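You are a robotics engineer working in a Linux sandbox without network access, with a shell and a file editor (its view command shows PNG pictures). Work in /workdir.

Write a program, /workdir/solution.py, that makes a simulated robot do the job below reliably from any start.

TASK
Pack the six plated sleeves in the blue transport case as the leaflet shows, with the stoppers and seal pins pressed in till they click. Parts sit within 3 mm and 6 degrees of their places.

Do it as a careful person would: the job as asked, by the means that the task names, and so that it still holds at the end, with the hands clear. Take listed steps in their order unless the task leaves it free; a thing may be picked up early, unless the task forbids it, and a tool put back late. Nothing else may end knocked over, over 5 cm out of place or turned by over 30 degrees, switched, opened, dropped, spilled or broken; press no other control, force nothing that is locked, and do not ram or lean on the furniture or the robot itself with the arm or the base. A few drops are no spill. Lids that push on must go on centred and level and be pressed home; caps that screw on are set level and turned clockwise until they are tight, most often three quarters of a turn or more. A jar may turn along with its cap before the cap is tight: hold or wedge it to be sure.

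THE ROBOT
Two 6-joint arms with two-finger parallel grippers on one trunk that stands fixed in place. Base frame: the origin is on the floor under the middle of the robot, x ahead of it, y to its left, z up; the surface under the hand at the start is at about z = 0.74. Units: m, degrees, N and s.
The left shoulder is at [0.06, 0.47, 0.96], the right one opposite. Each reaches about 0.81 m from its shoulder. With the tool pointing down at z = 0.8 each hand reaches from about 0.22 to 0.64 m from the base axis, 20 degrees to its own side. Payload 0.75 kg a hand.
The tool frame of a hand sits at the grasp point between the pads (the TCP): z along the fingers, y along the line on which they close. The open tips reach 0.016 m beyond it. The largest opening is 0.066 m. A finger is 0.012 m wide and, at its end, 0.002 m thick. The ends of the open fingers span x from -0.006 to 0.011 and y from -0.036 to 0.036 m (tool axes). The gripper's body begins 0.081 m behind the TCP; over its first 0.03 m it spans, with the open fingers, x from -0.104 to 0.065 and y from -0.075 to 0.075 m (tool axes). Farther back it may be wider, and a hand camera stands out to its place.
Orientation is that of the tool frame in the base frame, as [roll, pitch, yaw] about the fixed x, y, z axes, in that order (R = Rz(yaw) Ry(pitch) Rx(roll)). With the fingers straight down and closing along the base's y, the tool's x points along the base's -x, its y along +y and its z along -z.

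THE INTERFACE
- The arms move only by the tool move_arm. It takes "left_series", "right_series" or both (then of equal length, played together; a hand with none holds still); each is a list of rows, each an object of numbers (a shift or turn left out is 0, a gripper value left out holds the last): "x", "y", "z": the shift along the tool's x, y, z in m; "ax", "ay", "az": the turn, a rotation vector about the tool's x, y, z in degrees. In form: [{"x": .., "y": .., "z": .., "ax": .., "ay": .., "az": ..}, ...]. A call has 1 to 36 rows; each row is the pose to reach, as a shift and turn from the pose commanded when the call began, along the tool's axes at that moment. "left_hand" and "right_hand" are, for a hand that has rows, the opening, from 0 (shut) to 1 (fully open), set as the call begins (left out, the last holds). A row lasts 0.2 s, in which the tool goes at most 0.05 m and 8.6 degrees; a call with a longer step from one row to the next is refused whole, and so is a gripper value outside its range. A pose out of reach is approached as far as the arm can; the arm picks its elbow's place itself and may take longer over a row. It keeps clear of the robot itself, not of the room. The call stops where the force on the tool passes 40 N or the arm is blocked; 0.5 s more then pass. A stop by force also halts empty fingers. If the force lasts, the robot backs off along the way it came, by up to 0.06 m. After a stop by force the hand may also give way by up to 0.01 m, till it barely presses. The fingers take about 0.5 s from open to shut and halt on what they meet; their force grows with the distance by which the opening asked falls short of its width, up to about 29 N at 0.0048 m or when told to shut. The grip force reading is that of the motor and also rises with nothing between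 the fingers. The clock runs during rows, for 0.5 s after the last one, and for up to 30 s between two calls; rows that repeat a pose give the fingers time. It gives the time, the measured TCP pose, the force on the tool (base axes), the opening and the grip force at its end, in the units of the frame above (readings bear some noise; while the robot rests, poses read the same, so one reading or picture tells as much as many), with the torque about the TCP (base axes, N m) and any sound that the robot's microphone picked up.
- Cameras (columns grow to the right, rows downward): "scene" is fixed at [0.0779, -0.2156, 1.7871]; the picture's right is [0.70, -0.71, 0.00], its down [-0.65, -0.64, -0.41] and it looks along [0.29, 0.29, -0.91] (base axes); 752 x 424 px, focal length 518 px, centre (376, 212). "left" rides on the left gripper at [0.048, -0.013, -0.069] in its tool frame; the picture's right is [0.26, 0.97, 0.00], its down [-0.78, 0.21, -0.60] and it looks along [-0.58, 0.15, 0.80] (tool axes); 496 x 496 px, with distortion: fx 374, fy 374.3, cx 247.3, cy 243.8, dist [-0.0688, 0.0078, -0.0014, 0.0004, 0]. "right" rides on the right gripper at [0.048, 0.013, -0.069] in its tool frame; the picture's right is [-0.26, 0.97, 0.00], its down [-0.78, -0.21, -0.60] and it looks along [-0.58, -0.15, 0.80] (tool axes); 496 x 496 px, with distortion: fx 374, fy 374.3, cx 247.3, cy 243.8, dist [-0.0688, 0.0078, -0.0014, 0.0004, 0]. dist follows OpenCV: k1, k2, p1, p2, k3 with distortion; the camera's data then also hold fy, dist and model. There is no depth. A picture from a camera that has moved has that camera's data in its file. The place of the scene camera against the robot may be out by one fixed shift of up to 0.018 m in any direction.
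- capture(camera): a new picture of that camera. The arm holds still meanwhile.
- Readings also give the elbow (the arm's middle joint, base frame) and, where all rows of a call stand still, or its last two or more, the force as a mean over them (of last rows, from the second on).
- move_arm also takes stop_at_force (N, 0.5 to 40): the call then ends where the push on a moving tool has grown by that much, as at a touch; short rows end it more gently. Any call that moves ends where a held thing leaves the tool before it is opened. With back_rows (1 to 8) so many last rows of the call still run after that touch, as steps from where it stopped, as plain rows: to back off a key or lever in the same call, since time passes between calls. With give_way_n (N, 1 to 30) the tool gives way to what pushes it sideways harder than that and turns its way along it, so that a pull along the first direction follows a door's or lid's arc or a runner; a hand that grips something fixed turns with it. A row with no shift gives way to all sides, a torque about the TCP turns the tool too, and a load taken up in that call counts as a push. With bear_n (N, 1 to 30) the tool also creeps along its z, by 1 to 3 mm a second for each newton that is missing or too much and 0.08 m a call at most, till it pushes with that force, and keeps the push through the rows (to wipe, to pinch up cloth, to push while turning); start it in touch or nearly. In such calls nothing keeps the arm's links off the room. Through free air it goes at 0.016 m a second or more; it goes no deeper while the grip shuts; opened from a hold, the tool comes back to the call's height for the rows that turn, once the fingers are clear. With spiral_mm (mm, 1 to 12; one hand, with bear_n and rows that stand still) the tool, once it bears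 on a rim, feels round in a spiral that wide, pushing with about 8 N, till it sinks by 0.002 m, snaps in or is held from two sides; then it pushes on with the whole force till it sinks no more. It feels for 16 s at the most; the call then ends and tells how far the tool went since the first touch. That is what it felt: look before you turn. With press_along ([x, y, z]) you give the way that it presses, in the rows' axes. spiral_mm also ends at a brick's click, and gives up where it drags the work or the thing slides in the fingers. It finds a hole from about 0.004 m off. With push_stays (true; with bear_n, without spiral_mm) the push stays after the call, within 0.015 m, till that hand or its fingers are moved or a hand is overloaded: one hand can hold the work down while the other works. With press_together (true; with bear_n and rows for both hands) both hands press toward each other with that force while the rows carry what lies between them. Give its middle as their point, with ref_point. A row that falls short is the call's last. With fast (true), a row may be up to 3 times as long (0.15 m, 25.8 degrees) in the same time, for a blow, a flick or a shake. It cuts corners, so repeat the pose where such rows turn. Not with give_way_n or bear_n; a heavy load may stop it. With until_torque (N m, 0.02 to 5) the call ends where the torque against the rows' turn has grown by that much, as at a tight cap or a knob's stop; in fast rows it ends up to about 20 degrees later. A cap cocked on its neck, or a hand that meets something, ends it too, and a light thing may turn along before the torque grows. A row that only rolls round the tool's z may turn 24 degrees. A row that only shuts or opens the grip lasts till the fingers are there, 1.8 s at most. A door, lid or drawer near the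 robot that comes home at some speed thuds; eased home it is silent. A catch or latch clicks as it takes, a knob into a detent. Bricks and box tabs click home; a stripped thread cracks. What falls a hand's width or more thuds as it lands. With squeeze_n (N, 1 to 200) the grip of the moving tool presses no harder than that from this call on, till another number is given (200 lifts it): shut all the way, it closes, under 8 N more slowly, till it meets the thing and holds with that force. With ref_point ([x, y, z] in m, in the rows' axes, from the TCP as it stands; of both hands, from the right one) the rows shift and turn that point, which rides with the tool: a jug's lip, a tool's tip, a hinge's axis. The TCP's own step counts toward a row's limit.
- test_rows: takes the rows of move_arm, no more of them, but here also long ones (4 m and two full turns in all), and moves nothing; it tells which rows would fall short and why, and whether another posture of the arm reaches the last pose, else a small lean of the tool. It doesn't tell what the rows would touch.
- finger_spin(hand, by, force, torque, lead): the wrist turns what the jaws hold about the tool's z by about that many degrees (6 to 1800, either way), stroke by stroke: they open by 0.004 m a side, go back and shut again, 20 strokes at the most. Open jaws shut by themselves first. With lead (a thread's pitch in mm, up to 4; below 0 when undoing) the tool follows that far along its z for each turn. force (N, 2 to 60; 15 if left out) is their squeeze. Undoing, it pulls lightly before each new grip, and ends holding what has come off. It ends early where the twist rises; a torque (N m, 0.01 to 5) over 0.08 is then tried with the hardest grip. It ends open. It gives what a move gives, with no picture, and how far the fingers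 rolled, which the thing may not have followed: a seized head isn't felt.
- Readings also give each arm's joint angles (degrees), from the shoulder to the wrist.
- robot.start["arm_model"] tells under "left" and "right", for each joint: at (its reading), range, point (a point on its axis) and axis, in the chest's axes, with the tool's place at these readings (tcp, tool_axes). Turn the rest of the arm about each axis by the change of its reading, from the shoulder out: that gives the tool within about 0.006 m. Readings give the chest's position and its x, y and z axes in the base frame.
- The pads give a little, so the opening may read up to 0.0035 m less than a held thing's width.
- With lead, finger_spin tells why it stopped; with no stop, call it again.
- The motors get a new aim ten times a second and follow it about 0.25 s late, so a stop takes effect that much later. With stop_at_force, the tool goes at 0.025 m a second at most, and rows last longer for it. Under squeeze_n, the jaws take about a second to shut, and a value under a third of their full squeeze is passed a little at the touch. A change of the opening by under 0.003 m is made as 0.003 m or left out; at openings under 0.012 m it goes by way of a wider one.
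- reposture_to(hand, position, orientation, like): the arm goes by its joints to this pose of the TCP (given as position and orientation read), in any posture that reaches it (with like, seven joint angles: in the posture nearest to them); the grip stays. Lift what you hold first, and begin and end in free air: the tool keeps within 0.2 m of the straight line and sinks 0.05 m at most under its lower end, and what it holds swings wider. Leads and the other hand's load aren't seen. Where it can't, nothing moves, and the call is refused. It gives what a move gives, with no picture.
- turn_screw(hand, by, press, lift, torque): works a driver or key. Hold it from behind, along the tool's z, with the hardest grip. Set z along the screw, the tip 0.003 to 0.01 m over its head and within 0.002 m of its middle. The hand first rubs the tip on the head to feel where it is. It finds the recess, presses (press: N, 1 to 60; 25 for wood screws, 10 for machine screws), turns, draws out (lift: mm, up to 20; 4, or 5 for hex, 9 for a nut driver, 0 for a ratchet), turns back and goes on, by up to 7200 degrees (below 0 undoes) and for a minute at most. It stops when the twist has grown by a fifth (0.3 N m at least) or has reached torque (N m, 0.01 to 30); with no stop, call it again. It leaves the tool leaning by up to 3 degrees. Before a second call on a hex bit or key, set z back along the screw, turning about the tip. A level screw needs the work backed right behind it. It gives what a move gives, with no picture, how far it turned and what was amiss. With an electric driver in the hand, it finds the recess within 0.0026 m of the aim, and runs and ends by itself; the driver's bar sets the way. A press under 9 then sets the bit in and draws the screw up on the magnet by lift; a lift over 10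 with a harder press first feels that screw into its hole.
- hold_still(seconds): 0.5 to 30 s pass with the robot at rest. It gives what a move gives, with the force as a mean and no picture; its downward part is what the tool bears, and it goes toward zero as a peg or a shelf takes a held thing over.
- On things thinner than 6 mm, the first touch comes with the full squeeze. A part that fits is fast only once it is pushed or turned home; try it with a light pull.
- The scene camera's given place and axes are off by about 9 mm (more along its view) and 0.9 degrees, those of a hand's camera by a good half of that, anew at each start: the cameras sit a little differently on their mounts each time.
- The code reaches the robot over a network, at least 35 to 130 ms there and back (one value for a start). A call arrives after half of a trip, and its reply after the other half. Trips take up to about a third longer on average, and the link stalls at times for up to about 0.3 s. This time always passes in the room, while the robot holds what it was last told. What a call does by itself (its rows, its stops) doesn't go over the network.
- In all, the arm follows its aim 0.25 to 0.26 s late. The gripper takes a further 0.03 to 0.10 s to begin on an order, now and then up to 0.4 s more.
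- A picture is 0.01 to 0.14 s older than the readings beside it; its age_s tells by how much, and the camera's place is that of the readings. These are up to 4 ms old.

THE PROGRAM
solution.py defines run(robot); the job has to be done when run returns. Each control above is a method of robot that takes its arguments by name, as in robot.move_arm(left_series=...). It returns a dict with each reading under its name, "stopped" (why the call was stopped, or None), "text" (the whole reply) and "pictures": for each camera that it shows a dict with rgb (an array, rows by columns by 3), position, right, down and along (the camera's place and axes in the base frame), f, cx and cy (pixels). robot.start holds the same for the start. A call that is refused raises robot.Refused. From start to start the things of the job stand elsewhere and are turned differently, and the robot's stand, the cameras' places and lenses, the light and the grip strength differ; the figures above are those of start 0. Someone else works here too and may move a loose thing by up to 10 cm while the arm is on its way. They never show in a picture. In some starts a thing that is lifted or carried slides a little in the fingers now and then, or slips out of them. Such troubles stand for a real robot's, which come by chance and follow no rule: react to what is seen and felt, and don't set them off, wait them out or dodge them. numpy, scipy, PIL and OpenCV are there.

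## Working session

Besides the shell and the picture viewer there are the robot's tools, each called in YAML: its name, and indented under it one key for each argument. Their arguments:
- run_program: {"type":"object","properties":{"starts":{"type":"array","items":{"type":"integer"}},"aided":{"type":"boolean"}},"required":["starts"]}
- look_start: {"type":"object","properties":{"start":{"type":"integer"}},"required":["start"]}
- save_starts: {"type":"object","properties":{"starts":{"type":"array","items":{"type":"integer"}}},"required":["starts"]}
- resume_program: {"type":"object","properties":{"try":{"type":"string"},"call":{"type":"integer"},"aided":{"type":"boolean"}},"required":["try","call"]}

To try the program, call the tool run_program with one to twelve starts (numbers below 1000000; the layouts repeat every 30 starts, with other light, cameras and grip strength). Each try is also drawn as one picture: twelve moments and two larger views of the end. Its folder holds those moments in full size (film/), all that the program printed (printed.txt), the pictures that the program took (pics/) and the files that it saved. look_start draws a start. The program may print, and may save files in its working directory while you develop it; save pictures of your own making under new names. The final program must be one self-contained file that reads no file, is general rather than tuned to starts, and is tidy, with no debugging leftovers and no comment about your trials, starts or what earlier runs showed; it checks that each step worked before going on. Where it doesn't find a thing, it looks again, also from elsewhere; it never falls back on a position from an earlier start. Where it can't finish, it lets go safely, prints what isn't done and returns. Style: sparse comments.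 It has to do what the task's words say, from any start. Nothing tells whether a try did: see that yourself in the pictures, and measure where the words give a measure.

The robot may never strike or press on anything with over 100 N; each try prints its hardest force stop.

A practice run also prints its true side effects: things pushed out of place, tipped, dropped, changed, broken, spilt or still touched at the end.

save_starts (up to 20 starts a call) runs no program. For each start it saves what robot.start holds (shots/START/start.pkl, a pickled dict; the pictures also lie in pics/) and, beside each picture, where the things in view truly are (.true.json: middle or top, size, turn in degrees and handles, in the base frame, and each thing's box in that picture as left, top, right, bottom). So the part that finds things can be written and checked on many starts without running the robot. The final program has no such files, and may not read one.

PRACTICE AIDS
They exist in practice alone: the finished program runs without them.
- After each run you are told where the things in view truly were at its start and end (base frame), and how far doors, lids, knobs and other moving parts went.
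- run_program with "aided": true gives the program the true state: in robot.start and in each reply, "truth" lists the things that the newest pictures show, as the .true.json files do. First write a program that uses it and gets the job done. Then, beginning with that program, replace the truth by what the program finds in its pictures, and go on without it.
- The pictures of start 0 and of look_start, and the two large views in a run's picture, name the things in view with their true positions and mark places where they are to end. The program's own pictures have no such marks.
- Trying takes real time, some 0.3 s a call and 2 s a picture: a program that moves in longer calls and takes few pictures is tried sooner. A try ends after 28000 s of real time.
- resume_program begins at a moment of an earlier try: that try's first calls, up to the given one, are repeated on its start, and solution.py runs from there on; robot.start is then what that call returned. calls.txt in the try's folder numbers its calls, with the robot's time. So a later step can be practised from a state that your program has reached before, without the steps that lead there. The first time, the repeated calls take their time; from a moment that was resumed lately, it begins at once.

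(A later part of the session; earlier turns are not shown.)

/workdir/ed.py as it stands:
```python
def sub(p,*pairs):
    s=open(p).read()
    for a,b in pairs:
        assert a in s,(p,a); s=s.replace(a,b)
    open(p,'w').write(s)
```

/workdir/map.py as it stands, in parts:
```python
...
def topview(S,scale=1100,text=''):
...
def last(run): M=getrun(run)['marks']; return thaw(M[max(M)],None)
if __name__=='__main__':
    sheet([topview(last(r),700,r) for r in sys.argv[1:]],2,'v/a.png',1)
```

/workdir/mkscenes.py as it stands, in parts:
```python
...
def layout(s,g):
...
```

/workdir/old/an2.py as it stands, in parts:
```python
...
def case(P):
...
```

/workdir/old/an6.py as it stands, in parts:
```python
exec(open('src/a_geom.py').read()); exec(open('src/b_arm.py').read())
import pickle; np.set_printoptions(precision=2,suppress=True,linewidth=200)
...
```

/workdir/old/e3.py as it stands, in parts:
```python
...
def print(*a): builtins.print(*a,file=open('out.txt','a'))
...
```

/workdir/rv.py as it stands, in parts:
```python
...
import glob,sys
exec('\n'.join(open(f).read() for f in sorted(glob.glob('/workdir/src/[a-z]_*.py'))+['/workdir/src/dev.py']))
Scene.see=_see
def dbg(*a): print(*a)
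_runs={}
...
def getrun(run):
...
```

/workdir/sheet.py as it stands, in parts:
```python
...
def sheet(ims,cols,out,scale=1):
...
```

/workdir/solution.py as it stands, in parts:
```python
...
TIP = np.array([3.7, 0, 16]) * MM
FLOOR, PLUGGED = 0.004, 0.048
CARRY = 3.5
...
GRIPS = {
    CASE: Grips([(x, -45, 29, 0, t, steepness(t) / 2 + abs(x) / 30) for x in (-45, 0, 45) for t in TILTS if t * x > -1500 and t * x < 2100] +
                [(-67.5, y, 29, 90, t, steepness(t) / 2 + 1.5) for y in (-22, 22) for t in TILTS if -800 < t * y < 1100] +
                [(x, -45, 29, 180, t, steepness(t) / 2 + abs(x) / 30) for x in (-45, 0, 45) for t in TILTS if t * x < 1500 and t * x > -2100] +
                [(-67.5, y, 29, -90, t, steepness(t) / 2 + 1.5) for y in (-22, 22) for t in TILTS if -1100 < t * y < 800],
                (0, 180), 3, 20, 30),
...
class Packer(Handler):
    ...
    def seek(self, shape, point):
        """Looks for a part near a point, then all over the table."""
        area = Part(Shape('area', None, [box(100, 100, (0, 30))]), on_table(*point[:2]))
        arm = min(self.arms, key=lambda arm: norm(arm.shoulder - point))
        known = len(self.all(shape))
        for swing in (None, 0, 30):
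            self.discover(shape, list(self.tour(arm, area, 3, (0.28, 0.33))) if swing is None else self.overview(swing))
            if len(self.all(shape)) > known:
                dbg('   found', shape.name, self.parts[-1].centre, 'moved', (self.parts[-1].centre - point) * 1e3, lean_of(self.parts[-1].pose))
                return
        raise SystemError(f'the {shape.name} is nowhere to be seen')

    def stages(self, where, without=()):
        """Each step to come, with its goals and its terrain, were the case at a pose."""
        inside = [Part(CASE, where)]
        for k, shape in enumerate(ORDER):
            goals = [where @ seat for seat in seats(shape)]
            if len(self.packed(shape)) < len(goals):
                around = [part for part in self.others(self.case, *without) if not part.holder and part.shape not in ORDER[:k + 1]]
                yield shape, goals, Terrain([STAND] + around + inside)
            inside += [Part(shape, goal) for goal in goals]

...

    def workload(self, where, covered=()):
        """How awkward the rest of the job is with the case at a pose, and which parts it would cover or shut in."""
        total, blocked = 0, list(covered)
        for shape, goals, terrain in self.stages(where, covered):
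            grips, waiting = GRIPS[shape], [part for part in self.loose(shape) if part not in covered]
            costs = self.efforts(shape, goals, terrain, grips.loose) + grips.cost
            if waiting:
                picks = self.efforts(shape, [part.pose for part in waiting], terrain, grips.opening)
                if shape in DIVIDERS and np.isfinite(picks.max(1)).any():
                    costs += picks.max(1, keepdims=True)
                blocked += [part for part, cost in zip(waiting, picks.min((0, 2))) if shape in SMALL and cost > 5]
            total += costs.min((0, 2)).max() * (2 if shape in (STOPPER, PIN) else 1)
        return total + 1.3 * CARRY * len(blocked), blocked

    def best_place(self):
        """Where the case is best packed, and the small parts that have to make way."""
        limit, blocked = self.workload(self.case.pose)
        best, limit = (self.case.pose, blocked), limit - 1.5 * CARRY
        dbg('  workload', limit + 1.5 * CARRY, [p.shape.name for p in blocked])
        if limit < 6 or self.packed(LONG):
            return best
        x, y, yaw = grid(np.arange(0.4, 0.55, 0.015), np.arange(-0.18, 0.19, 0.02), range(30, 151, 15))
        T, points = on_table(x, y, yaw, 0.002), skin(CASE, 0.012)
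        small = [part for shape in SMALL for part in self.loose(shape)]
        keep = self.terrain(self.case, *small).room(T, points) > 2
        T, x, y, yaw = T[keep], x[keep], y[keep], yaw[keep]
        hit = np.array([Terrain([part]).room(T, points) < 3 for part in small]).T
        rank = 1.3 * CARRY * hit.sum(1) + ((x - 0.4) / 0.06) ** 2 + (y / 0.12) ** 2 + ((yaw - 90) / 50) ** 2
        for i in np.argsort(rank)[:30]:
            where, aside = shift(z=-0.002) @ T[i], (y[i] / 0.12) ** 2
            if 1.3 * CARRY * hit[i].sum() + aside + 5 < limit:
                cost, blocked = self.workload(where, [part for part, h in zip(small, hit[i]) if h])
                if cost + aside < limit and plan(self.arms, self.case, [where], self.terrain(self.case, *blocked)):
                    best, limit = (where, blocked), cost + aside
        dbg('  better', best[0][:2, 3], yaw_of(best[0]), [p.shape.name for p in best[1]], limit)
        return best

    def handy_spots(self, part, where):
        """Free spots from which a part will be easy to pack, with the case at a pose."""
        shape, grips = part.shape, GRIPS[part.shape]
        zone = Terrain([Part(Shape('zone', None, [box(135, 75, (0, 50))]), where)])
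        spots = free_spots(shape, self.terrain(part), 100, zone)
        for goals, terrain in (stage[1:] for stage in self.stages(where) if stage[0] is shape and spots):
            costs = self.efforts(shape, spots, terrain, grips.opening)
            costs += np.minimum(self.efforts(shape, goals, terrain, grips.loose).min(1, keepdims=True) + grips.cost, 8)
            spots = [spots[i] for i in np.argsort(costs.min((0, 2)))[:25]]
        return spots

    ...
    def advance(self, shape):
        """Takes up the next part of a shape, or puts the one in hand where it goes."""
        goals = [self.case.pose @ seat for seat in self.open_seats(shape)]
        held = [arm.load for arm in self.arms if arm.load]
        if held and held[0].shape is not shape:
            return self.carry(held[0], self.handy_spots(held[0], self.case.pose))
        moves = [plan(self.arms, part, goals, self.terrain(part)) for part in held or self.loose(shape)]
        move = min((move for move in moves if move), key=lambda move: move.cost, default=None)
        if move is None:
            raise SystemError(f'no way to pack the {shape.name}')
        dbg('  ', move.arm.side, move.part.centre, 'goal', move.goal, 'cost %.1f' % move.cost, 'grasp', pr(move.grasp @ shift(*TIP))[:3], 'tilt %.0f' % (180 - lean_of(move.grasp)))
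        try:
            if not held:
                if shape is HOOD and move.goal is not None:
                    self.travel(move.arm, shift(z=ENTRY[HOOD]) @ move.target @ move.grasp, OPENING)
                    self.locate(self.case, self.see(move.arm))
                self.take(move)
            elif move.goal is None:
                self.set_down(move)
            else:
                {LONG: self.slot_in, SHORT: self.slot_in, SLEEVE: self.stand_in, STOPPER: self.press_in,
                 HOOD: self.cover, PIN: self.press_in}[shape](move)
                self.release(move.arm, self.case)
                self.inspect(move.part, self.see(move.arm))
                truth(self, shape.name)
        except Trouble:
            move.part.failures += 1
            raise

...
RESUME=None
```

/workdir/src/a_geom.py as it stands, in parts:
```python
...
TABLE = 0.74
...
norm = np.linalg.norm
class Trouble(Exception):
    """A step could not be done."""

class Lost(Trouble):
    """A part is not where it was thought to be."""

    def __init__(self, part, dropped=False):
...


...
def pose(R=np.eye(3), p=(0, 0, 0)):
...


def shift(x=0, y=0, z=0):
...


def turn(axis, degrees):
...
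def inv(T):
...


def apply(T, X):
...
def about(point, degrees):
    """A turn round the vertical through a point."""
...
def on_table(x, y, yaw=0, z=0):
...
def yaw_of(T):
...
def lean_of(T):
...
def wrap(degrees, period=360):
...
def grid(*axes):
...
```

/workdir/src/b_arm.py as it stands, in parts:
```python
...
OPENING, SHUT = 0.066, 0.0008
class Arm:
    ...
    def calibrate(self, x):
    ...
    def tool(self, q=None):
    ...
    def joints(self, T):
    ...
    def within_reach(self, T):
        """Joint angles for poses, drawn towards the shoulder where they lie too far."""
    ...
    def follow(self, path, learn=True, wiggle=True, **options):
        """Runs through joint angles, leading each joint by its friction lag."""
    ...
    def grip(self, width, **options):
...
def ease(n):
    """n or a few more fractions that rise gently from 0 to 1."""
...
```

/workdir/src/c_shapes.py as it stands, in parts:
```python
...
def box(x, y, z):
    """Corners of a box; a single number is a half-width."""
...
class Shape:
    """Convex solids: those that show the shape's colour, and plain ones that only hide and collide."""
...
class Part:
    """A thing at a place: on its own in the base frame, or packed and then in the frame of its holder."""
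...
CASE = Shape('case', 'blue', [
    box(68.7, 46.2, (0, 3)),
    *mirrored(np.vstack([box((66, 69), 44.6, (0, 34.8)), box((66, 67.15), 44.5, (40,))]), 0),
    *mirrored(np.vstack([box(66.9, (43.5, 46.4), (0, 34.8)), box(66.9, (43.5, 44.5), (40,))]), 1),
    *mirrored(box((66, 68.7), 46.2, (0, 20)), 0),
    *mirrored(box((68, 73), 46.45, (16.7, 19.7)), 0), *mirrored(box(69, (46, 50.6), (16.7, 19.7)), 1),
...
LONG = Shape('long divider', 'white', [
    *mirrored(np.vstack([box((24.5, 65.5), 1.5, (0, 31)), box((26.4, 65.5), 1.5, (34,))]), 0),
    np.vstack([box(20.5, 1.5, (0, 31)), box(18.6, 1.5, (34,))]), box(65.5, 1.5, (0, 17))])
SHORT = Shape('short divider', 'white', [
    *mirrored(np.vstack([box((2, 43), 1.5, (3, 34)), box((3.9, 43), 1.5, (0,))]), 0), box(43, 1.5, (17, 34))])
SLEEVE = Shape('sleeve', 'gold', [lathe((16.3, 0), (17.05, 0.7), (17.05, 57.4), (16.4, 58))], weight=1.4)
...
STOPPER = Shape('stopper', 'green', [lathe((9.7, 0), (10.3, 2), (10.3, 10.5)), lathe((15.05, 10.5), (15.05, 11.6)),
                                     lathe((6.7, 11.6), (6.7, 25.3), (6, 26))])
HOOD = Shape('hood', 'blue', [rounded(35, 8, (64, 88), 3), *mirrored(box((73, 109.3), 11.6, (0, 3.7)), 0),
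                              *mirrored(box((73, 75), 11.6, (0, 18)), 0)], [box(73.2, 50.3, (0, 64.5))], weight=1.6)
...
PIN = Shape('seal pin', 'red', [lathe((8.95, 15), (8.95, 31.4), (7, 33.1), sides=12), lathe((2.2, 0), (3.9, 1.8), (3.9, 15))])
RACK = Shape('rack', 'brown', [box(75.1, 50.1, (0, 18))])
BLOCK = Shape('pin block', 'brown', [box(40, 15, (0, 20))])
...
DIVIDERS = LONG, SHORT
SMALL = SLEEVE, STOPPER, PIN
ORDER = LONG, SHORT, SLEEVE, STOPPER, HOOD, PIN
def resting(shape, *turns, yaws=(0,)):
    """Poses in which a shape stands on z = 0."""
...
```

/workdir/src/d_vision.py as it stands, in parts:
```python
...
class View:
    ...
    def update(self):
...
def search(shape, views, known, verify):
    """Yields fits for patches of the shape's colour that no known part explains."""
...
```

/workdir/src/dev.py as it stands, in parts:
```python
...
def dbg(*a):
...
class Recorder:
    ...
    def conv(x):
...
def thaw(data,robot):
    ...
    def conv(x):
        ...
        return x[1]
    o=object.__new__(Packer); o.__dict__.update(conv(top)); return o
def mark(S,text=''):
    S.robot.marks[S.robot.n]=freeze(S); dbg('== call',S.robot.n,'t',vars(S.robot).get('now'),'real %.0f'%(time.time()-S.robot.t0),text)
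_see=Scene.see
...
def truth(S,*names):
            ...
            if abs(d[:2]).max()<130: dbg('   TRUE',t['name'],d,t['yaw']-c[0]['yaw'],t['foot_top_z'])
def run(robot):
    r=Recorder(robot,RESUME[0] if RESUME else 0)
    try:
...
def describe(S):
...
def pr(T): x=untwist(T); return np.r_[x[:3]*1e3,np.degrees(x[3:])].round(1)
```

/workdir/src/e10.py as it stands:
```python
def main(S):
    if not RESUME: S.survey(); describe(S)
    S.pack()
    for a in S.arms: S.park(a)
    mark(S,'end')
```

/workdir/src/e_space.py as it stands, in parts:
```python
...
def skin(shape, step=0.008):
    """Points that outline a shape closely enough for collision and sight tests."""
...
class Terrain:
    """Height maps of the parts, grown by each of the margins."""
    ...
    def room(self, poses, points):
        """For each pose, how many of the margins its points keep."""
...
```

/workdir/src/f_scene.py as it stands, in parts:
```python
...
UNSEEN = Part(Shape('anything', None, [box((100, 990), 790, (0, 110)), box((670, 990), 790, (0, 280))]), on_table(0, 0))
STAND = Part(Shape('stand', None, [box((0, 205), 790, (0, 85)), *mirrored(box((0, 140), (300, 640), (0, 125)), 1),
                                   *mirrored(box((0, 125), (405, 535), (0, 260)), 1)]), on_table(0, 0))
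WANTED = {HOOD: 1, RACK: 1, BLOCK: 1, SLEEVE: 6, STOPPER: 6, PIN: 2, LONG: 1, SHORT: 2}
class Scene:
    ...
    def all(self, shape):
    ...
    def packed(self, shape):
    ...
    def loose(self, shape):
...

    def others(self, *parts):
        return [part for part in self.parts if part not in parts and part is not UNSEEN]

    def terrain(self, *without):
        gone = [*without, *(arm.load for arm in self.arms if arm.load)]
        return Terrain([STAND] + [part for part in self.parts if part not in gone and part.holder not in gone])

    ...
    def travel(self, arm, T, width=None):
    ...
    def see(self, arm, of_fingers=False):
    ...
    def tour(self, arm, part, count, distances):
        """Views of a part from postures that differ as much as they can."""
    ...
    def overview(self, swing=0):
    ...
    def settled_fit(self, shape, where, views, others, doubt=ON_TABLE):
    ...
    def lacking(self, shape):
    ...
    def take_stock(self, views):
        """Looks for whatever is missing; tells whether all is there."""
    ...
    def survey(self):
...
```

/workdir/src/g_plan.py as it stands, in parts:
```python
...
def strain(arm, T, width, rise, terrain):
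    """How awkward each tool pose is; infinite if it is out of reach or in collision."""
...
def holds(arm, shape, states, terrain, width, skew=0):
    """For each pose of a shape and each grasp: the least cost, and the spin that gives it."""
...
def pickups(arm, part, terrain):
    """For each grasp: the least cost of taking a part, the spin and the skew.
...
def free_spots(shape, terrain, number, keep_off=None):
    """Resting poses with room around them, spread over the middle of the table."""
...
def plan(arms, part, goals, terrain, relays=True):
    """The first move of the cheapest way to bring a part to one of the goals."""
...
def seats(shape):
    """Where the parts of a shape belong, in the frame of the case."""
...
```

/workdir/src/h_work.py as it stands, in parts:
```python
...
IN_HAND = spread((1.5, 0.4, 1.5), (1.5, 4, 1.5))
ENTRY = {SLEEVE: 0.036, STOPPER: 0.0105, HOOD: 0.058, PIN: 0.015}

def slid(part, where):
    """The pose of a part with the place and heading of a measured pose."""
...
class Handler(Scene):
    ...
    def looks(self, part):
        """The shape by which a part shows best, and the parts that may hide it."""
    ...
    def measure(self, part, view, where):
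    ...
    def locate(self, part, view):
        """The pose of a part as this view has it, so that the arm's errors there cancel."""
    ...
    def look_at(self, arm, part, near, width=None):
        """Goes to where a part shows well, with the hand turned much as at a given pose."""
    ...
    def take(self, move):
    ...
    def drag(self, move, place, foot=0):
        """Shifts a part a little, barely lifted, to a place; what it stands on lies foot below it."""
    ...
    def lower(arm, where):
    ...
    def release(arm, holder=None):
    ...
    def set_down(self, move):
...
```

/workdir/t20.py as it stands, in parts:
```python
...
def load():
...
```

```bash
cd /workdir && cat > src/i_job.py <<'E'


# ---------------------------------------------------------------- arranging the table

AREA = Shape('area', None, [box(100, 100, (0, 30))])
ZONE = Shape('zone', None, [box(135, 75, (0, 50))])


class Arranger(Handler):
    """Finds lost parts, and moves things to where the arms can work on them."""

    home = None

    def open_seats(self, shape):
        places = [part.place for part in self.packed(shape)]
        wanted = [shift(z=PLUGGED) @ part.place for part in self.packed(SLEEVE)] if shape is STOPPER else seats(shape)
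        return [seat for seat in wanted if all(norm((seat - place)[:2, 3]) > 0.015 for place in places)]

    def next_shape(self):
        return next((shape for shape in ORDER if len(self.packed(shape)) < WANTED[shape]), None)

    def nearest_arm(self, point):
        return min(self.arms, key=lambda arm: norm(arm.shoulder - point))

    def confirm(self, part, views):
        """Whether a view shows a part about where it is thought to be."""
        for view in views:
            fit = self.measure(part, view, part.pose)
            if fit.hits > 15 and fit.share > 0.6:
                part.pose = slid(part, fit.pose)
                return True
        return False

    def find_case(self, views):
        shape, others = self.looks(self.case)
        around = [part for part in others if not part.holder]

        def verify(_, where):
            fit = self.settled_fit(shape, where, views, around)
            return fit if fit and fit.hits > 90 and fit.share > 0.5 else None

        fit, yaw = max(search(shape, views, around, verify), key=lambda fit: fit.merit, default=None), yaw_of(self.case.pose)
        if fit:
            self.case.pose = on_table(*fit.pose[:2, 3], yaw + wrap(yaw_of(fit.pose) - yaw, 180))
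        return fit

    def find_fallen_in(self, shape, views):
        """A part that slipped over its seat may have gone in; one that has to click still counts as loose."""
        for seat in self.open_seats(shape) if shape is self.next_shape() else ():
            part = Part(shape, shift(z=UNCLICKED.get(shape, 0)) @ seat, self.case)
            if self.lacking(shape) and self.confirm(part, views):
                self.parts.append(Part(shape, part.pose) if shape in UNCLICKED else part)

    def seek(self, shape, point, part=None):
        """Looks from several sides round a point, then all over the table; first of all where a doubted part was."""
        self.parts.append(UNSEEN)
        try:
            views = list(self.tour(self.nearest_arm(point), Part(AREA, on_table(*point[:2])), 3, (0.26, 0.3, 0.34)))
            if part and self.confirm(part, views):
                return
            stale = [part] if shape is not CASE else []
            if shape in (RACK, *DIVIDERS):
                stale += [other for other in self.all(RACK) + self.loose(LONG) + self.loose(SHORT) if not self.holder_of(other)]
            self.parts = [other for other in self.parts if other not in stale]
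            for swing in (None, 0, 30, -30):
                views = views if swing is None else self.overview(swing)
                if shape is CASE and self.find_case(views):
                    return
                if shape is not CASE:
                    self.find_fallen_in(shape, views)
                    self.take_stock(views)
                    if not any(map(self.lacking, [shape] + [other.shape for other in stale if other])):
                        return
            raise Trouble(f'the {shape.name} is nowhere to be seen')
        finally:
            self.parts.remove(UNSEEN)
            dbg('   sought', shape.name, point, '->', [(p.centre, lean_of(p.pose)) for p in self.loose(shape)])

    def stages(self, where, without=()):
        """Each step to come, with its goals and its terrain, were the case at a pose."""
        inside = [Part(CASE, where)]
        for k, shape in enumerate(ORDER):
            goals = [where @ seat for seat in seats(shape)]
            if len(self.packed(shape)) < len(goals):
                around = [part for part in self.others(self.case, *without) if not part.holder and part.shape not in ORDER[:k + 1]]
                yield shape, goals, Terrain([STAND] + around + inside)
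            inside += [Part(shape, goal) for goal in goals]

    def efforts(self, shape, poses, terrain, width):
        return np.array([holds(arm, shape, poses, terrain, width)[0] for arm in self.arms])

    def workload(self, where, covered=()):
        """How awkward the rest of the job is with the case at a pose, and which parts it would cover or shut in."""
        total, blocked = 0, list(covered)
        for shape, goals, terrain in self.stages(where, covered):
            grips, waiting = GRIPS[shape], [part for part in self.loose(shape) if part not in covered]
            costs = self.efforts(shape, goals, terrain, grips.loose) + grips.cost
            if waiting:
                picks = self.efforts(shape, [part.pose for part in waiting], terrain, grips.opening)
                if shape in DIVIDERS and np.isfinite(picks.max(1)).any():
                    costs += picks.max(1, keepdims=True)
                blocked += [part for part, cost in zip(waiting, picks.min((0, 2))) if shape in SMALL and cost > 5]
            total += costs.min((0, 2)).max() * (2 if shape in (STOPPER, PIN) else 1)
        return total + 1.3 * CARRY * len(blocked), blocked

    def clearance(self, shape, poses, *without):
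        """For each pose of a shape: whether fixed things leave it free, and the small parts that are in its way."""
        small = [part for kind in SMALL for part in self.loose(kind)]
        poses, points = shift(z=0.002) @ poses, skin(shape, 0.012)
        free, covered = self.terrain(*without, *small).room(poses, points) > 2, [[] for _ in poses]
        for part in small:
            for i in np.flatnonzero(free)[Terrain([part]).room(poses[free], points) < 3]:
                covered[i].append(part)
        return free, covered

    def best_place(self):
        """Where the case is best packed, and the small parts that have to make way."""
        limit, blocked = self.workload(self.case.pose)
        best, limit = (self.case.pose, blocked), limit - 1.5 * CARRY
        dbg('  workload', limit + 1.5 * CARRY, [p.shape.name for p in blocked])
        if limit < 6 or self.packed(LONG):
            return best
        x, y, yaw = grid(np.arange(0.4, 0.55, 0.015), np.arange(-0.18, 0.19, 0.02), range(30, 151, 15))
        places = on_table(x, y, yaw)
        free, covered = self.clearance(CASE, places, self.case)
        aside, clearing = (y / 0.12) ** 2, 1.3 * CARRY * np.array([len(parts) for parts in covered])
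        rank = np.where(free, clearing + aside + ((x - 0.4) / 0.06) ** 2 + ((yaw - 90) / 50) ** 2, np.inf)
        for i in np.argsort(rank)[:min(30, free.sum())]:
            if clearing[i] + aside[i] + 5 < limit:
                cost, blocked = self.workload(places[i], covered[i])
                if cost + aside[i] < limit and plan(self.arms, self.case, [places[i]], self.terrain(self.case, *blocked)):
                    best, limit = (places[i], blocked), cost + aside[i]
        dbg('  better', best[0][:2, 3], yaw_of(best[0]), [p.shape.name for p in best[1]], limit)
        return best

    def handy_spots(self, part, where):
        """Free spots from which a part will be easy to pack, with the case at a pose."""
        shape, grips = part.shape, GRIPS[part.shape]
        spots = free_spots(shape, self.terrain(part), 100, Terrain([Part(ZONE, where), Part(ZONE, part.pose)]))
        for goals, terrain in (stage[1:] for stage in self.stages(where) if stage[0] is shape and spots):
            costs = self.efforts(shape, spots, terrain, grips.opening)
            costs += np.minimum(self.efforts(shape, goals, terrain, grips.loose).min(1, keepdims=True) + grips.cost, 8)
            spots = [spots[i] for i in np.argsort(costs.min((0, 2)))[:25]]
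        return spots

    def carry(self, part, goals):
        """Brings a part to one of some spots on the table; tells whether there was a way."""
        while goals:
            move = plan(self.arms, part, goals, self.terrain(part))
            if move is None:
                break
            dbg('   carry', part.shape.name, part.centre, move.arm.side, 'cost %.1f' % move.cost, 'skew', move.skew, 'to', move.target[:2, 3], move.goal)
            try:
                if not move.arm.load:
                    self.take(move)
                    continue
                self.set_down(move)
            except Trouble:
                part.failures += 1
                raise
            if move.goal is not None:
                return True
        return False

    def set_aside(self, part, where):
        return self.carry(part, self.handy_spots(part, where))

    def unblock(self, part, goals):
        """Moves a neighbour that shuts a part in, or its goals."""
        movable = [other for shape in (*SMALL, HOOD) for other in self.loose(shape) if other is not part]
        movable.sort(key=lambda other: min(norm(other.centre - point) for point in (part.centre, goals[0][:3, 3])))
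        return any(plan(self.arms, part, goals, self.terrain(part, other)) and self.set_aside(other, self.case.pose)
                   for other in movable[:5])

    def make_room(self):
        where, blocked = self.best_place()
        waiting = [part for part in blocked if not self.set_aside(part, where)]
        if norm(where - self.case.pose) > 0.01 and self.clearance(CASE, where[None], self.case)[1] == [[]] and self.carry(self.case, [where]):
            arm = next(arm for arm in self.arms if not arm.parked)
            self.locate(self.case, self.look_at(arm, self.case, arm.tool()))
            for part in waiting:
                self.set_aside(part, where)

    def fetch_rack(self, rack):
        """Where a divider stands out of reach, draws the rack nearer by another one, though no more than a little."""
        dividers = self.loose(LONG) + self.loose(SHORT)

        def effort(motions):
            terrain = self.terrain(rack, *dividers)
            return np.max([(self.efforts(part.shape, motions @ part.pose, terrain, GRIPS[part.shape].opening)
                            + GRIPS[part.shape].cost).min((0, 2)) for part in dividers], 0)

        now = effort(np.eye(4)[None])[0]
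        dbg('  rack effort', now)
        if now < 5.5:
            return
        centre, heading = self.home = self.home or (rack.centre, yaw_of(rack.pose))
        pull, way, yaw = grid((0.018, 0.027, 0.036), range(120, 241, 15), range(-18, 19, 6))
        motions = (pose(p=centre - rack.centre + apply(turn('z', way), [1, 0, 0]) * pull[:, None])
                   @ about(rack.centre, wrap(heading - yaw_of(rack.pose), 180) + yaw))
        free, covered = self.clearance(RACK, motions @ rack.pose, rack, *dividers)
        cost = effort(motions) + (pull / 0.036) ** 2 + (yaw / 18) ** 2 + CARRY * np.array([len(parts) for parts in covered])
        i = np.argmin(np.where(free, cost, np.inf))
        dbg('  better rack', pull[i], way[i], yaw[i], cost[i], len(covered[i]))
        if free[i] and cost[i] < now and all(self.set_aside(part, self.case.pose) for part in covered[i]):
            moves = [plan(self.arms, part, [motions[i] @ part.pose], self.terrain(rack, *dividers)) for part in dividers]
            if any(moves):
                move = min(filter(None, moves), key=lambda move: move.cost)
                self.drag(move, motions[i] @ move.part.pose)
                self.seek(RACK, apply(motions[i], rack.centre))


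# ---------------------------------------------------------------- the job

class Packer(Arranger):
    def inspect(self, part, views):
        """Checks that a part sits in the case, and measures where."""
        part.place = shift(*part.place[:2, 3], seats(part.shape)[0][2, 3]) @ turn('z', yaw_of(part.place))
        cases = [self.locate(self.case, view) for view in views]
        fits = [self.measure(part, view, case @ part.place) for view, case in zip(views, cases)]
        seen = [inv(case) @ fit.pose for case, fit in zip(cases, fits) if fit.hits > 20 and fit.share > 0.5]
        if seen:
            dbg('   SEAT', *[pr(s) for s in seen])
            part.place = shift(*np.mean(seen, 0)[:2, 3], part.place[2, 3]) @ turn('z', yaw_of(seen[0]))
        elif any(fit.sought > 24 and fit.share < 0.35 for fit in fits):
            raise Lost(part)
        for sleeve in self.packed(SLEEVE) if part.shape is STOPPER else ():
            if norm((sleeve.place - part.place)[:2, 3]) < 0.015:
                sleeve.place = shift(z=-PLUGGED) @ part.place

    def astray(self, part):
        """The shift, in the frame of the case, that would bring a packed part to the middle of its seat."""
        return min(((seat - part.place)[:2, 3] for seat in seats(part.shape)), key=norm)

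    def straighten(self):
        """The cells leave the sleeves too much play: those off the middle are shifted by their stoppers."""
        for allowed in (0.0014, 0.0017, 0.002, 0.0023, np.inf):
            views = list(self.tour(self.nearest_arm(self.case.centre), self.case, 2, (0.21, 0.25)))
            for part in self.packed(STOPPER):
                self.inspect(part, views)
            crooked = [part for part in self.packed(STOPPER) if norm(self.astray(part)) > allowed]
            dbg('  AUDIT', [round(norm(self.astray(part)) * 1e3, 1) for part in self.packed(STOPPER)])
            truth(self, 'stopper')
            if not crooked:
                return
            for part in crooked:
                place = shift(*self.astray(part)) @ part.place
                move = plan(self.arms, part, [self.case.pose @ place], self.terrain(part), relays=False)
                if move:
                    self.drag(move, place, PLUGGED)
                    self.inspect(part, [self.see(move.arm)])

    def prepare(self, shape):
        for rack in self.all(RACK) if shape in DIVIDERS else ():
            self.fetch_rack(rack)
        if shape is HOOD:
            self.straighten()
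        self.make_room()

    def advance(self, shape):
        """Takes up the next part of a shape, or puts the one in hand where it goes."""
        goals = [self.case.pose @ seat for seat in self.open_seats(shape)]
        held = [arm.load for arm in self.arms if arm.load]
        parts = held or self.loose(shape)
        moves = [plan(self.arms, part, goals, self.terrain(part)) for part in parts]
        if not any(moves):
            if not held and any(self.unblock(part, goals) for part in parts):
                return
            raise Stuck(f'there is no way to pack the {shape.name}')
        move = min(filter(None, moves), key=lambda move: move.cost)
        dbg('  ', move.arm.side, move.part.centre, 'goal', move.goal, 'cost %.1f' % move.cost, 'skew', move.skew, 'grasp', pr(move.grasp @ shift(*TIP))[:3], 'tilt %.0f' % (180 - lean_of(move.grasp)))
        try:
            if not held:
                if shape is HOOD and move.goal is not None:
                    self.travel(move.arm, shift(z=ENTRY[HOOD]) @ move.target @ move.grasp, OPENING)
                    self.locate(self.case, self.see(move.arm))
                self.take(move)
            elif move.goal is None:
                self.set_down(move)
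            else:
                {LONG: self.slot_in, SHORT: self.slot_in, SLEEVE: self.stand_in, STOPPER: self.press_in,
                 HOOD: self.cover, PIN: self.press_in}[shape](move)
                self.release(move.arm, self.case)
                self.inspect(move.part, [self.see(move.arm)])
                truth(self, shape.name)
        except Trouble:
            move.part.failures += 1
            raise

    def back_off(self):
        for arm in self.arms:
            if not arm.parked and apply(arm.tool(), TIP)[2] < TABLE + 0.15:
                if not arm.load:
                    arm.grip(max(arm.width, 0.013))
                arm.follow(arm.within_reach(shift(z=0.04 * ease(7)) @ arm.tool()), learn=False)

    def recover(self, trouble):
        dbg('TROUBLE', self.robot.n, trouble)
        self.back_off()
        if isinstance(trouble, Lost):
            part = trouble.part
            if trouble.dropped and part is not self.case:
                self.parts.remove(part)
            self.seek(part.shape, part.centre, None if trouble.dropped else part)
        elif isinstance(trouble, Stuck):
            self.put_down()

    def pack(self):
        """Works through the leaflet; gives up only after many troubles with no progress between them."""
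        pending, prepared, troubles, record = None, None, 0, 0
        while pending or self.next_shape():
            shape, held = self.next_shape(), [arm.load for arm in self.arms if arm.load]
            mark(self, shape and shape.name)
            try:
                if pending:
                    trouble, pending = pending, None
                    prepared = None if isinstance(trouble, Stuck) else prepared
                    self.recover(trouble)
                elif held and held[0].shape is not shape:
                    if not self.set_aside(held[0], self.case.pose):
                        self.put_down()
                elif not self.loose(shape):
                    self.seek(shape, self.case.centre)
                elif prepared is not shape and not held:
                    self.prepare(shape)
                    prepared = shape
                else:
                    self.advance(shape)
            except (Trouble, self.robot.Refused) as trouble:
                done = sum(len(self.packed(kind)) for kind in ORDER)
                pending, troubles, record = trouble, 1 if done > record else troubles + 1, max(done, record)
                if troubles > 10:
                    raise

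    def put_down(self):
        """Sets whatever is held on a free spot, just as it hangs."""
        for arm in self.arms:
            if arm.load:
                shape, hanging, terrain = arm.load.shape, arm.tool() @ arm.grasp, self.terrain()
                x, y, yaw = grid(np.arange(0.28, 0.6, 0.02), np.arange(-0.5, 0.51, 0.02), (-30, 0, 30))
                spots = on_table(x, y, yaw) @ resting(shape, pose(hanging[:3, :3]))[0]
                cost = strain(arm, spots @ inv(arm.grasp), GRIPS[shape].loose, 0.03, terrain)
                spot = spots[np.argmin(np.minimum(cost, 99) - 30 * terrain.room(shift(z=0.002) @ spots, skin(shape)))]
                self.travel(arm, shift(z=0.015) @ spot @ inv(arm.grasp))
                self.lower(arm, spot)
                self.release(arm)

    def finish(self):
        """Leaves the hands empty and clear, and tells what is not done."""
        for step in (self.back_off, self.put_down, *(functools.partial(self.park, arm) for arm in self.arms)):
            try:
                step()
            except (Trouble, self.robot.Refused) as trouble:
                print(f'While clearing the hands: {trouble}.')
        left = [f'{WANTED[shape] - len(self.packed(shape))} x {shape.name}' for shape in ORDER if len(self.packed(shape)) < WANTED[shape]]
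        left += ['centring a sleeve' for part in self.packed(STOPPER) if norm(self.astray(part)) > 0.003]
        print('Not done: ' + ', '.join(left) + '.' if left else 'The case is packed and sealed.')


def run(robot):
    packer = Packer(robot)
    try:
        packer.survey()
        packer.pack()
    except (Trouble, robot.Refused) as trouble:
        print(f'Giving up: {trouble}.')
    packer.finish()
E
python3 - <<'E'
from ed import sub
sub('src/a_geom.py',("class Lost(Trouble):",'''class Stuck(Trouble):
    """No grasp leads on from how things stand."""


class Lost(Trouble):'''))
sub('src/i_job.py',("if not self.holder_of(other)]","if other not in self.held()]"),
("held = [arm.load for arm in self.arms if arm.load]\n        parts","held = self.held()\n        parts"),
("self.next_shape(), [arm.load for arm in self.arms if arm.load]","self.next_shape(), self.held()"))
sub('src/f_scene.py',("    def others(self","    def held(self):\n        return [arm.load for arm in self.arms if arm.load]\n\n    def others(self"),
("gone = [*without, *(arm.load for arm in self.arms if arm.load)]","gone = [*without, *self.held()]"))
sub('src/h_work.py',("ENTRY = {","UNCLICKED = {STOPPER: 0.002, PIN: 0.011}\nENTRY = {"))
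sub('src/dev.py',("def run(robot):\n","def print(*a): builtins.print(*a); dbg('PRINT',*a)\ndef run(robot):\n"),("o=object.__new__(Packer); o.__dict__.update(conv(top)); return o","o=object.__new__(Packer); o.__dict__.update(conv(top))\n    for p in o.parts: p.merit=0\n    return o"))
sub('rv.py',("def dbg(*a): print(*a)","del print\ndef dbg(*a): print(*a)"))
open('src/e10.py','w').write('''def main(S):
    try:
        if not RESUME: S.survey(); describe(S)
        S.pack()
    except (Trouble,S.robot.Refused) as t: print('Giving up:',t)
    S.finish(); mark(S,'end')
''')
E
cat > t29.py <<'E'
from map import *
import time,rv,mkscenes
for run in ['23_7','23_9','23_12']:
    S=last(run); shape=S.next_shape(); goals=[S.case.pose@s for s in S.open_seats(shape)]
    for p in S.loose(shape):
        t=time.time(); m=plan(S.arms,p,goals,S.terrain(p)); print(run,shape.name,m and (m.arm.side,m.cost,m.skew,m.goal),time.time()-t)
M=getrun('23_12')['marks']; S=thaw(M[min(M)],None)
for p in S.loose(PIN):
    m=plan(S.arms,p,S.handy_spots(p,S.case.pose),S.terrain(p)); print(p.centre,m and (m.arm.side,m.cost,m.skew,m.goal))
arms=S.arms
for a in arms: a.calibrate(np.zeros(21))
class Stop(Exception): pass
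def stop(self,move,*a): print('   drag by',move.part.shape.name,move.part.centre,move.arm.side,move.cost); raise Stop
Packer.drag=stop; Packer.set_aside=lambda s,p,w:print('aside',p.centre) or True
for s in (6,10,16,19,23,26,28):
    P,T=mkscenes.layout(s,vars(rv)); S.parts=P; S.case=S.all(CASE)[0]; S.home=None
    L=S.all(LONG)[0]; mid=min(S.all(SHORT),key=lambda p:norm(p.centre-L.centre)); rack=Part(RACK,on_table(*mid.centre[:2],yaw_of(L.pose))); P.append(rack)
    print('layout',s); t=time.time()
    try: S.fetch_rack(rack)
    except Stop: pass
    for p in S.all(HOOD)+S.all(STOPPER):
        c=min(pickups(a,p,S.terrain(p,*S.all(SLEEVE),S.case))[0].min() for a in arms)
        if c>4: print('    ',p.shape.name,p.centre,c)
    print('   t %.1f'%(time.time()-t))
E
python3 t29.py
```

```text
23_7 hood ('right', np.float64(14.996493279269302), np.int64(14), np.int64(0)) 0.18858766555786133
23_9 hood ('right', np.float64(14.791214036566924), np.int64(21), np.int64(0)) 0.15144681930541992
23_12 seal pin None 0.16123604774475098
[0.61 0.19 0.75] ('left', np.float64(8.750500850187866), np.int64(0), np.int64(11))
[0.64 0.03 0.75] None
layout 6
  rack effort inf
  better rack 0.027 180 18 3.4834204833509252 0
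   drag by short divider [0.59 0.23 0.77] left 5.244694774764238
   t 0.9
layout 10
  rack effort inf
  better rack 0.036 180 18 4.861040294930369 0
   drag by short divider [0.62 0.31 0.77] left 6.31646218180483
     hood [ 0.68 -0.12  0.78] 8.891256945854883
   t 0.9
layout 16
  rack effort 1.7451868364856273
     hood [ 0.67 -0.2   0.78] 6.895075155799677
   t 0.1
layout 19
  rack effort 3.019691982661594
   t 0.1
layout 23
  rack effort 6.705270751156438
  better rack 0.027 165 12 2.2806887439610013 0
   drag by short divider [0.55 0.24 0.77] left 4.259261649949844
   t 1.1
layout 26
  rack effort 0.36747243984820893
     stopper [ 0.63 -0.    0.75] 4.3827462367172805
     stopper [ 0.64 -0.06  0.75] inf
   t 0.1
layout 28
  rack effort 6.733623221821127
  better rack 0.018 150 12 3.093104682588706 0
   drag by short divider [0.54 0.05 0.77] left 5.862488863563193
   t 0.8
```

```bash
cd /workdir && cat > t30.py <<'E'
from map import *
M=getrun('23_12')['marks']; S=thaw(M[min(M)],None)
p=max(S.loose(PIN),key=lambda p:p.centre[0]); print(p.centre,p.pose[:3,2])
def best(ter): return [(lambda r:(round(r[0].min(),1),r[2][r[0].argmin()]))(pickups(a,p,ter)) for a in S.arms]
print('empty',best(Terrain([STAND])))
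for o in S.others(p):
    if norm(o.centre-p.centre)<.3: print(o.shape.name,o.centre,'alone',best(Terrain([STAND,o])),'without',best(S.terrain(p,o)))
cv2.imwrite('v/a.png',topview(S,900))
E
python3 t30.py; grep -n "better\|workload" runs/023_start12/out.txt
```

```text
[0.64 0.03 0.75] [-0.36  0.93  0.  ]
empty [(np.float64(8.7), np.int64(14)), (np.float64(inf), np.int64(0))]
case [0.5  0.13 0.76] alone [(np.float64(inf), np.int64(0)), (np.float64(inf), np.int64(0))] without [(np.float64(9.2), np.int64(14)), (np.float64(inf), np.int64(0))]
leaflet [0.76 0.12 0.87] alone [(np.float64(8.7), np.int64(14)), (np.float64(inf), np.int64(0))] without [(np.float64(inf), np.int64(0)), (np.float64(inf), np.int64(0))]
hood [ 0.55 -0.15  0.78] alone [(np.float64(8.7), np.int64(14)), (np.float64(inf), np.int64(0))] without [(np.float64(inf), np.int64(0)), (np.float64(inf), np.int64(0))]
sleeve [0.59 0.25 0.77] alone [(np.float64(8.7), np.int64(14)), (np.float64(inf), np.int64(0))] without [(np.float64(inf), np.int64(0)), (np.float64(inf), np.int64(0))]
sleeve [ 0.41 -0.06  0.77] alone [(np.float64(8.7), np.int64(14)), (np.float64(inf), np.int64(0))] without [(np.float64(inf), np.int64(0)), (np.float64(inf), np.int64(0))]
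stopper [0.41 0.09 0.75] alone [(np.float64(8.7), np.int64(14)), (np.float64(inf), np.int64(0))] without [(np.float64(inf), np.int64(0)), (np.float64(inf), np.int64(0))]
stopper [0.62 0.1  0.75] alone [(np.float64(9.2), np.int64(14)), (np.float64(inf), np.int64(0))] without [(np.float64(inf), np.int64(0)), (np.float64(inf), np.int64(0))]
stopper [ 0.43 -0.16  0.75] alone [(np.float64(8.7), np.int64(14)), (np.float64(inf), np.int64(0))] without [(np.float64(inf), np.int64(0)), (np.float64(inf), np.int64(0))]
seal pin [0.61 0.19 0.75] alone [(np.float64(8.7), np.int64(14)), (np.float64(inf), np.int64(0))] without [(np.float64(inf), np.int64(0)), (np.float64(inf), np.int64(0))]
5:  workload 17.541707899675778 ['seal pin', 'seal pin']
6:  better [0.5  0.13] 89.22569246492972 ['seal pin', 'seal pin'] 12.291707899675778
52:  workload 11.805679411318243 ['seal pin']
119:  workload 15.366342283968002 ['stopper', 'seal pin']
291:  workload 10.198841515520261 ['seal pin']
514:  workload 8.195550826913147 ['seal pin']
571:  workload 7.309369070382271 ['seal pin']
```

View /workdir/v/a.png

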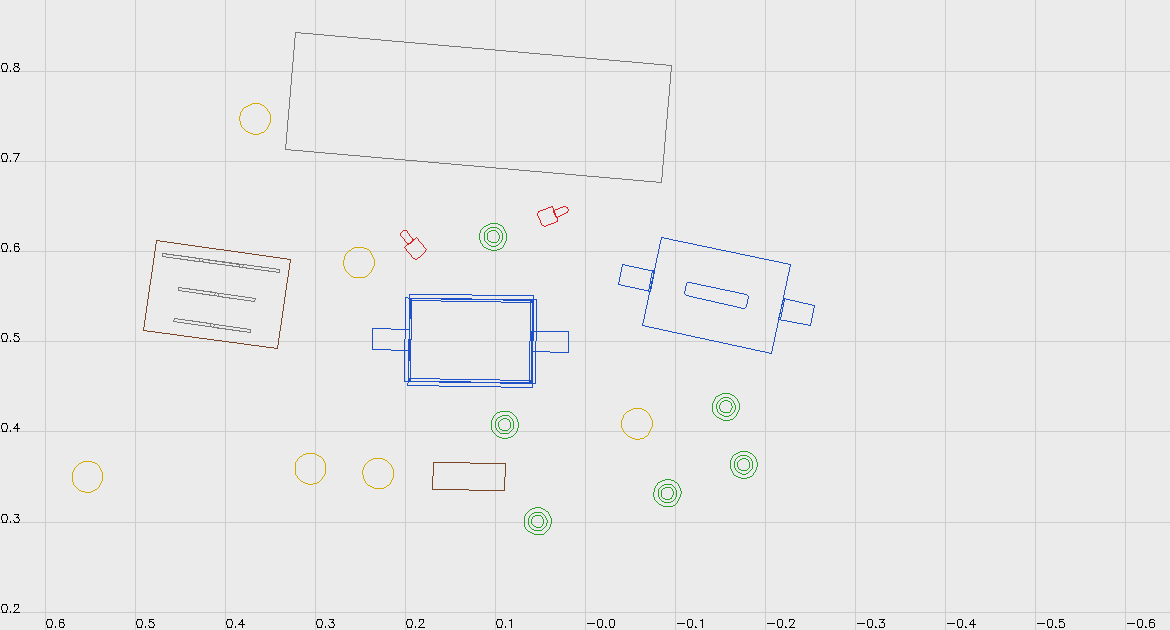

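```bash
cd /workdir && python3 - <<'E'
from ed import sub
s=open('src/i_job.py').read()
a,b=s.index('    def set_aside'),s.index('    def make_room')
s=s[:a]+'''    def set_aside(self, part, where):
        for _ in range(3):
            spots = self.handy_spots(part, where)
            if self.carry(part, spots):
                return True
            if not spots or self.held() or not self.unblock(part, spots, where):
                break
        return False

    def movable(self):
        return [part for shape in (*SMALL, HOOD) for part in self.loose(shape)]

    def unblock(self, part, goals, where):
        """Moves one of the neighbours that shut in a part or its goals."""
        around = sorted((other for other in self.movable() if other is not part),
                        key=lambda other: min(norm(other.centre - point) for point in (part.centre, goals[0][:3, 3])))[:8]
        if not plan(self.arms, part, goals, self.terrain(part, *around)):
            return False
        for other in around[::-1]:
            if plan(self.arms, part, goals, self.terrain(part, *(rest for rest in around if rest is not other))):
                around.remove(other)
        dbg('  unblock', part.shape.name, [p.shape.name for p in around])
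        return any(self.carry(other, self.handy_spots(other, where)) for other in around)

'''+s[b:]
open('src/i_job.py','w').write(s)
sub('src/i_job.py',
("any(self.unblock(part, goals) for","any(self.unblock(part, goals, self.case.pose) for"),
("Part(ZONE, part.pose)]","Part(ZONE, on_table(*part.centre[:2]))]"),
("    def best_place(self):",'''    def shut_in(self, parts, where):
        """Those of the parts that no grasp reaches past the empty case at a pose."""
        terrain = Terrain([STAND, Part(CASE, where)] + self.others(self.case, *self.movable()))
        return [part for part in parts if not any(np.isfinite(pickups(arm, part, terrain)[0]).any() for arm in self.arms)]

    def best_place(self):'''),
("""        best, limit = (self.case.pose, blocked), limit - 1.5 * CARRY
        dbg('  workload', limit + 1.5 * CARRY, [p.shape.name for p in blocked])
""","""        best, trapped = (self.case.pose, blocked), self.shut_in(blocked, self.case.pose)
        dbg('  workload', limit, [p.shape.name for p in blocked], len(trapped))
        limit += 50 * len(trapped) - 1.5 * CARRY
"""),
("""                cost, blocked = self.workload(places[i], covered[i])
                if cost + aside[i] < limit and plan(self.arms, self.case, [places[i]], self.terrain(self.case, *blocked)):
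                    best, limit = (places[i], blocked), cost + aside[i]
""","""                cost, blocked = self.workload(places[i], covered[i])
                cost += aside[i] + 50 * len(self.shut_in(trapped, places[i]))
                if cost < limit and plan(self.arms, self.case, [places[i]], self.terrain(self.case, *blocked)):
                    best, limit = (places[i], blocked), cost
"""))
E
cat > sim.py <<'E'
# plan-level dry run of the whole job from a surveyed state
from map import *
import time,rv,mkscenes
class R: 
    n=0; marks={}; t0=0; now=0; Refused=KeyError
LOG=[]
def take(self,m):
    m.arm.load,m.arm.choice,m.arm.grasp=m.part,m.choice,inv(m.grasp); m.part.holder=None; m.part.place=shift(z=.1)@m.part.pose
    LOG.append('%s%s%.0f%s'%(m.part.shape.name.split()[-1][:2],m.arm.side[0].upper(),m.cost,'s%d'%m.skew if m.skew else ''))
def set_down(self,m): m.arm.load=None; m.part.pose=m.target; LOG[-1]+='>'
def put(self,m): m.arm.q=m.arm.joints(m.target@m.grasp); self.tgt=m.target
def release(self,arm,holder=None): p=arm.load; arm.load=None; p.holder=holder; p.pose=self.tgt
def drag(self,m,place,foot=0):
    mo=place@inv(m.part.place); LOG.append('DRAG')
    for p in self.all(RACK)+self.loose(LONG)+self.loose(SHORT): p.pose=mo@p.pose
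def nop(*a,**k): pass
for n,f in dict(take=take,set_down=set_down,slot_in=put,stand_in=put,press_in=put,cover=put,release=release,drag=drag,seek=nop,inspect=nop,see=nop,travel=nop,locate=nop,look_at=nop,straighten=nop,back_off=nop).items(): setattr(Packer,n,f)
rv.mark=rv.truth=nop
def dry(S,verbose=False):
    rv.dbg=print if verbose else nop; S.robot=R; LOG.clear(); t=time.time()
    for a in S.arms: a.parked=False
    try: S.pack()
    except Trouble as e: LOG.append('FAIL '+str(e))
    print(' '.join(LOG),'| %.0f s'%(time.time()-t),flush=True)
def first(run): M=getrun(run)['marks']; return thaw(M[min(M)],None)
def made(s):
    S=first('23_7')
    for a in S.arms: a.calibrate(np.zeros(21))
    P,T=mkscenes.layout(s,vars(rv)); S.parts=P; S.case=S.all(CASE)[0]; S.home=None
    L=S.all(LONG)[0]; mid=min(S.all(SHORT),key=lambda p:norm(p.centre-L.centre)); P.append(Part(RACK,on_table(*mid.centre[:2],yaw_of(L.pose))))
    P.append(Part(BLOCK,on_table(.345,S.case.centre[1],90)))
    for shape in(STOPPER,PIN,PIN): P.append(Part(shape,free_spots(shape,S.terrain(),9)[-1]))
    return S
if __name__=='__main__':
    for r in sys.argv[1:]:
        if r!='-v': print(r,end=': '); dry(first(r) if '_' in r else made(int(r)),'-v' in sys.argv)
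E
(python3 sim.py 23_12 6 10 16 > v/s1.txt 2>&1 &  python3 sim.py 19 23 26 28 > v/s2.txt 2>&1; wait); cat v/s1.txt v/s2.txt
```

```text
23_12: piL9> caL4> piL18s21> diL4 diL4 diL5 slL4 slL4 slL4 slL4 slL5 slL8 stL4 stL4 stL5 stL6 stR8> stL4 stR8> stL4 hoR11> hoL6 piL8 piR10 | 20 s
6: DRAG caL7> diL6 diL5 diL7 slL4 slR4 slL4 slR5 slL7 slR11 stL4 stR4 stL5 stR6 stR6 stR7 hoR6 piR9 piL11 | 17 s
10: DRAG caL4> diL7 diL5 diL7 slL4 slL4 slL4 slL4 slL5 slL5 stL4 stR5 stR5 stL6 stR6 stR7 hoR21s-28> hoL6 piR12> piR6 piR14> piL9 | 15 s
16: caL7> diL6 diL4 diL5 slL4 slL4 slL4 slL4 slL4 slL7 stL4 stL5 stL6 stR6 stL7 FAIL there is no way to pack the stopper | 76 s
19: caL6> diL8 diL5 diL7 slL4 slL4 slL4 slL5 slL5 slL7 stL4 stR5 stL5 stR6 stR6 stR12 hoR9 piR13> piR6 piL15> piL9 | 16 s
23: DRAG diL7 diL7 diL10 slL4 slL5 slL6 slL6 slL7> slR4 slL8 stR4 stR4 stR5 stL5 stL5 stL6 hoR5 piL11 piL15> piR7 | 17 s
26: hoR4> stR9> diL5 diL4 diL5 slL4 slL4 slL4 slL4 slL5 slL6 stL4 stL4 stL5 stL5 stR7 stR15> stL4 hoL5 piR11 piR15> piL8 | 31 s
28: DRAG slL4> piL6> caR5> diL7 diL6 diL6 slL4 slL4 slL4 slR4 slR5 slR7 stR4 stR5 stR6 stR6 stR6 stR7 hoR6 piL6 piR10 | 17 s
```

```bash
cd /workdir && cat > t31.py <<'E'
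from sim import *
S=made(16); i0=topview(S,700); dry(S,True); sheet([i0,topview(S,700)],2,'v/a.png',1)
E
python3 t31.py | cut -c1-150 | head -42
```

```text
  rack effort 1.7513284096988657
  workload inf ['stopper'] 1
  better [0.42 0.14] 119.99999999999999 ['stopper'] 63.85021996414548
   carry case [0.62 0.07 0.76] left cost 7.1 skew 0 to [0.42 0.14] 0
   carry case [0.62 0.07 0.86] left cost 6.3 skew 0 to [0.42 0.14] 0
   left [0.65 0.44 0.77] goal 0 cost 5.5 skew 0 grasp [-11.   0.  24.] tilt 15
   left [0.65 0.44 0.86] goal 0 cost 3.7 skew 0 grasp [-11.   0.  24.] tilt 15
  rack effort 0.632576900681015
  workload 10.451602538259984 ['stopper'] 1
   left [0.58 0.42 0.77] goal 1 cost 4.5 skew 0 grasp [-20.   0.  24.] tilt 5
   left [0.58 0.42 0.86] goal 1 cost 4.1 skew 0 grasp [-20.   0.  24.] tilt 5
   left [0.61 0.43 0.77] goal 0 cost 4.8 skew 0 grasp [-20.   0.  24.] tilt 5
   left [0.61 0.43 0.86] goal 0 cost 4.1 skew 0 grasp [-20.   0.  24.] tilt 5
  workload 9.125537383496905 ['stopper'] 1
   left [0.43 0.41 0.77] goal 4 cost 3.7 skew 0 grasp [-0.  0. 50.] tilt 0
   left [0.43 0.41 0.87] goal 4 cost 3.7 skew 0 grasp [-0.  0. 50.] tilt 0
   left [0.46 0.24 0.77] goal 3 cost 3.7 skew 0 grasp [ 0.  0. 50.] tilt 0
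   left [0.46 0.24 0.87] goal 3 cost 3.7 skew 0 grasp [ 0.  0. 50.] tilt 0
   left [0.49 0.4  0.77] goal 1 cost 3.7 skew 0 grasp [ 0. -0. 50.] tilt 5
   left [0.49 0.4  0.87] goal 1 cost 3.7 skew 0 grasp [ 0. -0. 50.] tilt 5
   left [0.36 0.34 0.77] goal 0 cost 3.8 skew 0 grasp [ 0. -0. 50.] tilt 5
   left [0.36 0.34 0.87] goal 0 cost 3.8 skew 0 grasp [ 0. -0. 50.] tilt 5
   left [0.48 0.17 0.77] goal 1 cost 4.0 skew 0 grasp [ 0.  0. 50.] tilt 15
   left [0.48 0.17 0.87] goal 1 cost 3.9 skew 0 grasp [ 0.  0. 50.] tilt 15
   left [ 0.48 -0.07  0.77] goal 0 cost 7.0 skew 0 grasp [ 0.  0. 50.] tilt 35
   left [ 0.48 -0.07  0.87] goal 0 cost 5.8 skew 0 grasp [ 0.  0. 50.] tilt 35
  workload 8.912732634601227 ['stopper'] 1
   left [0.55 0.24 0.75] goal 0 cost 4.1 skew 0 grasp [ 0.  -0.  15.7] tilt 10
   left [0.55 0.24 0.85] goal 0 cost 4.1 skew 0 grasp [ 0.  -0.  15.7] tilt 10
   left [0.46 0.01 0.75] goal 2 cost 4.7 skew 0 grasp [ 0.  -0.  16.4] tilt 20
   left [0.46 0.01 0.85] goal 2 cost 4.3 skew 0 grasp [ 0.  -0.  16.4] tilt 20
   left [0.5  0.07 0.75] goal 0 cost 5.8 skew 0 grasp [ 0.  -0.  15.7] tilt 10
   left [0.5  0.07 0.85] goal 0 cost 4.1 skew 0 grasp [ 0.  -0.  15.7] tilt 10
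   right [ 0.46 -0.16  0.75] goal 0 cost 6.1 skew 0 grasp [ 0.   0.  17.3] tilt 35
   right [ 0.46 -0.16  0.85] goal 0 cost 5.2 skew 0 grasp [ 0.   0.  17.3] tilt 35
   left [ 0.42 -0.1   0.75] goal 0 cost 6.6 skew 0 grasp [-0.   0.  17.3] tilt 35
   left [ 0.42 -0.1   0.85] goal 0 cost 5.7 skew 0 grasp [-0.   0.  17.3] tilt 35
TROUBLE 0 there is no way to pack the stopper
  workload 8.912732634601227 ['stopper'] 1
TROUBLE 0 there is no way to pack the stopper
  workload 8.912732634601227 ['stopper'] 1
TROUBLE 0 there is no way to pack the stopper
```

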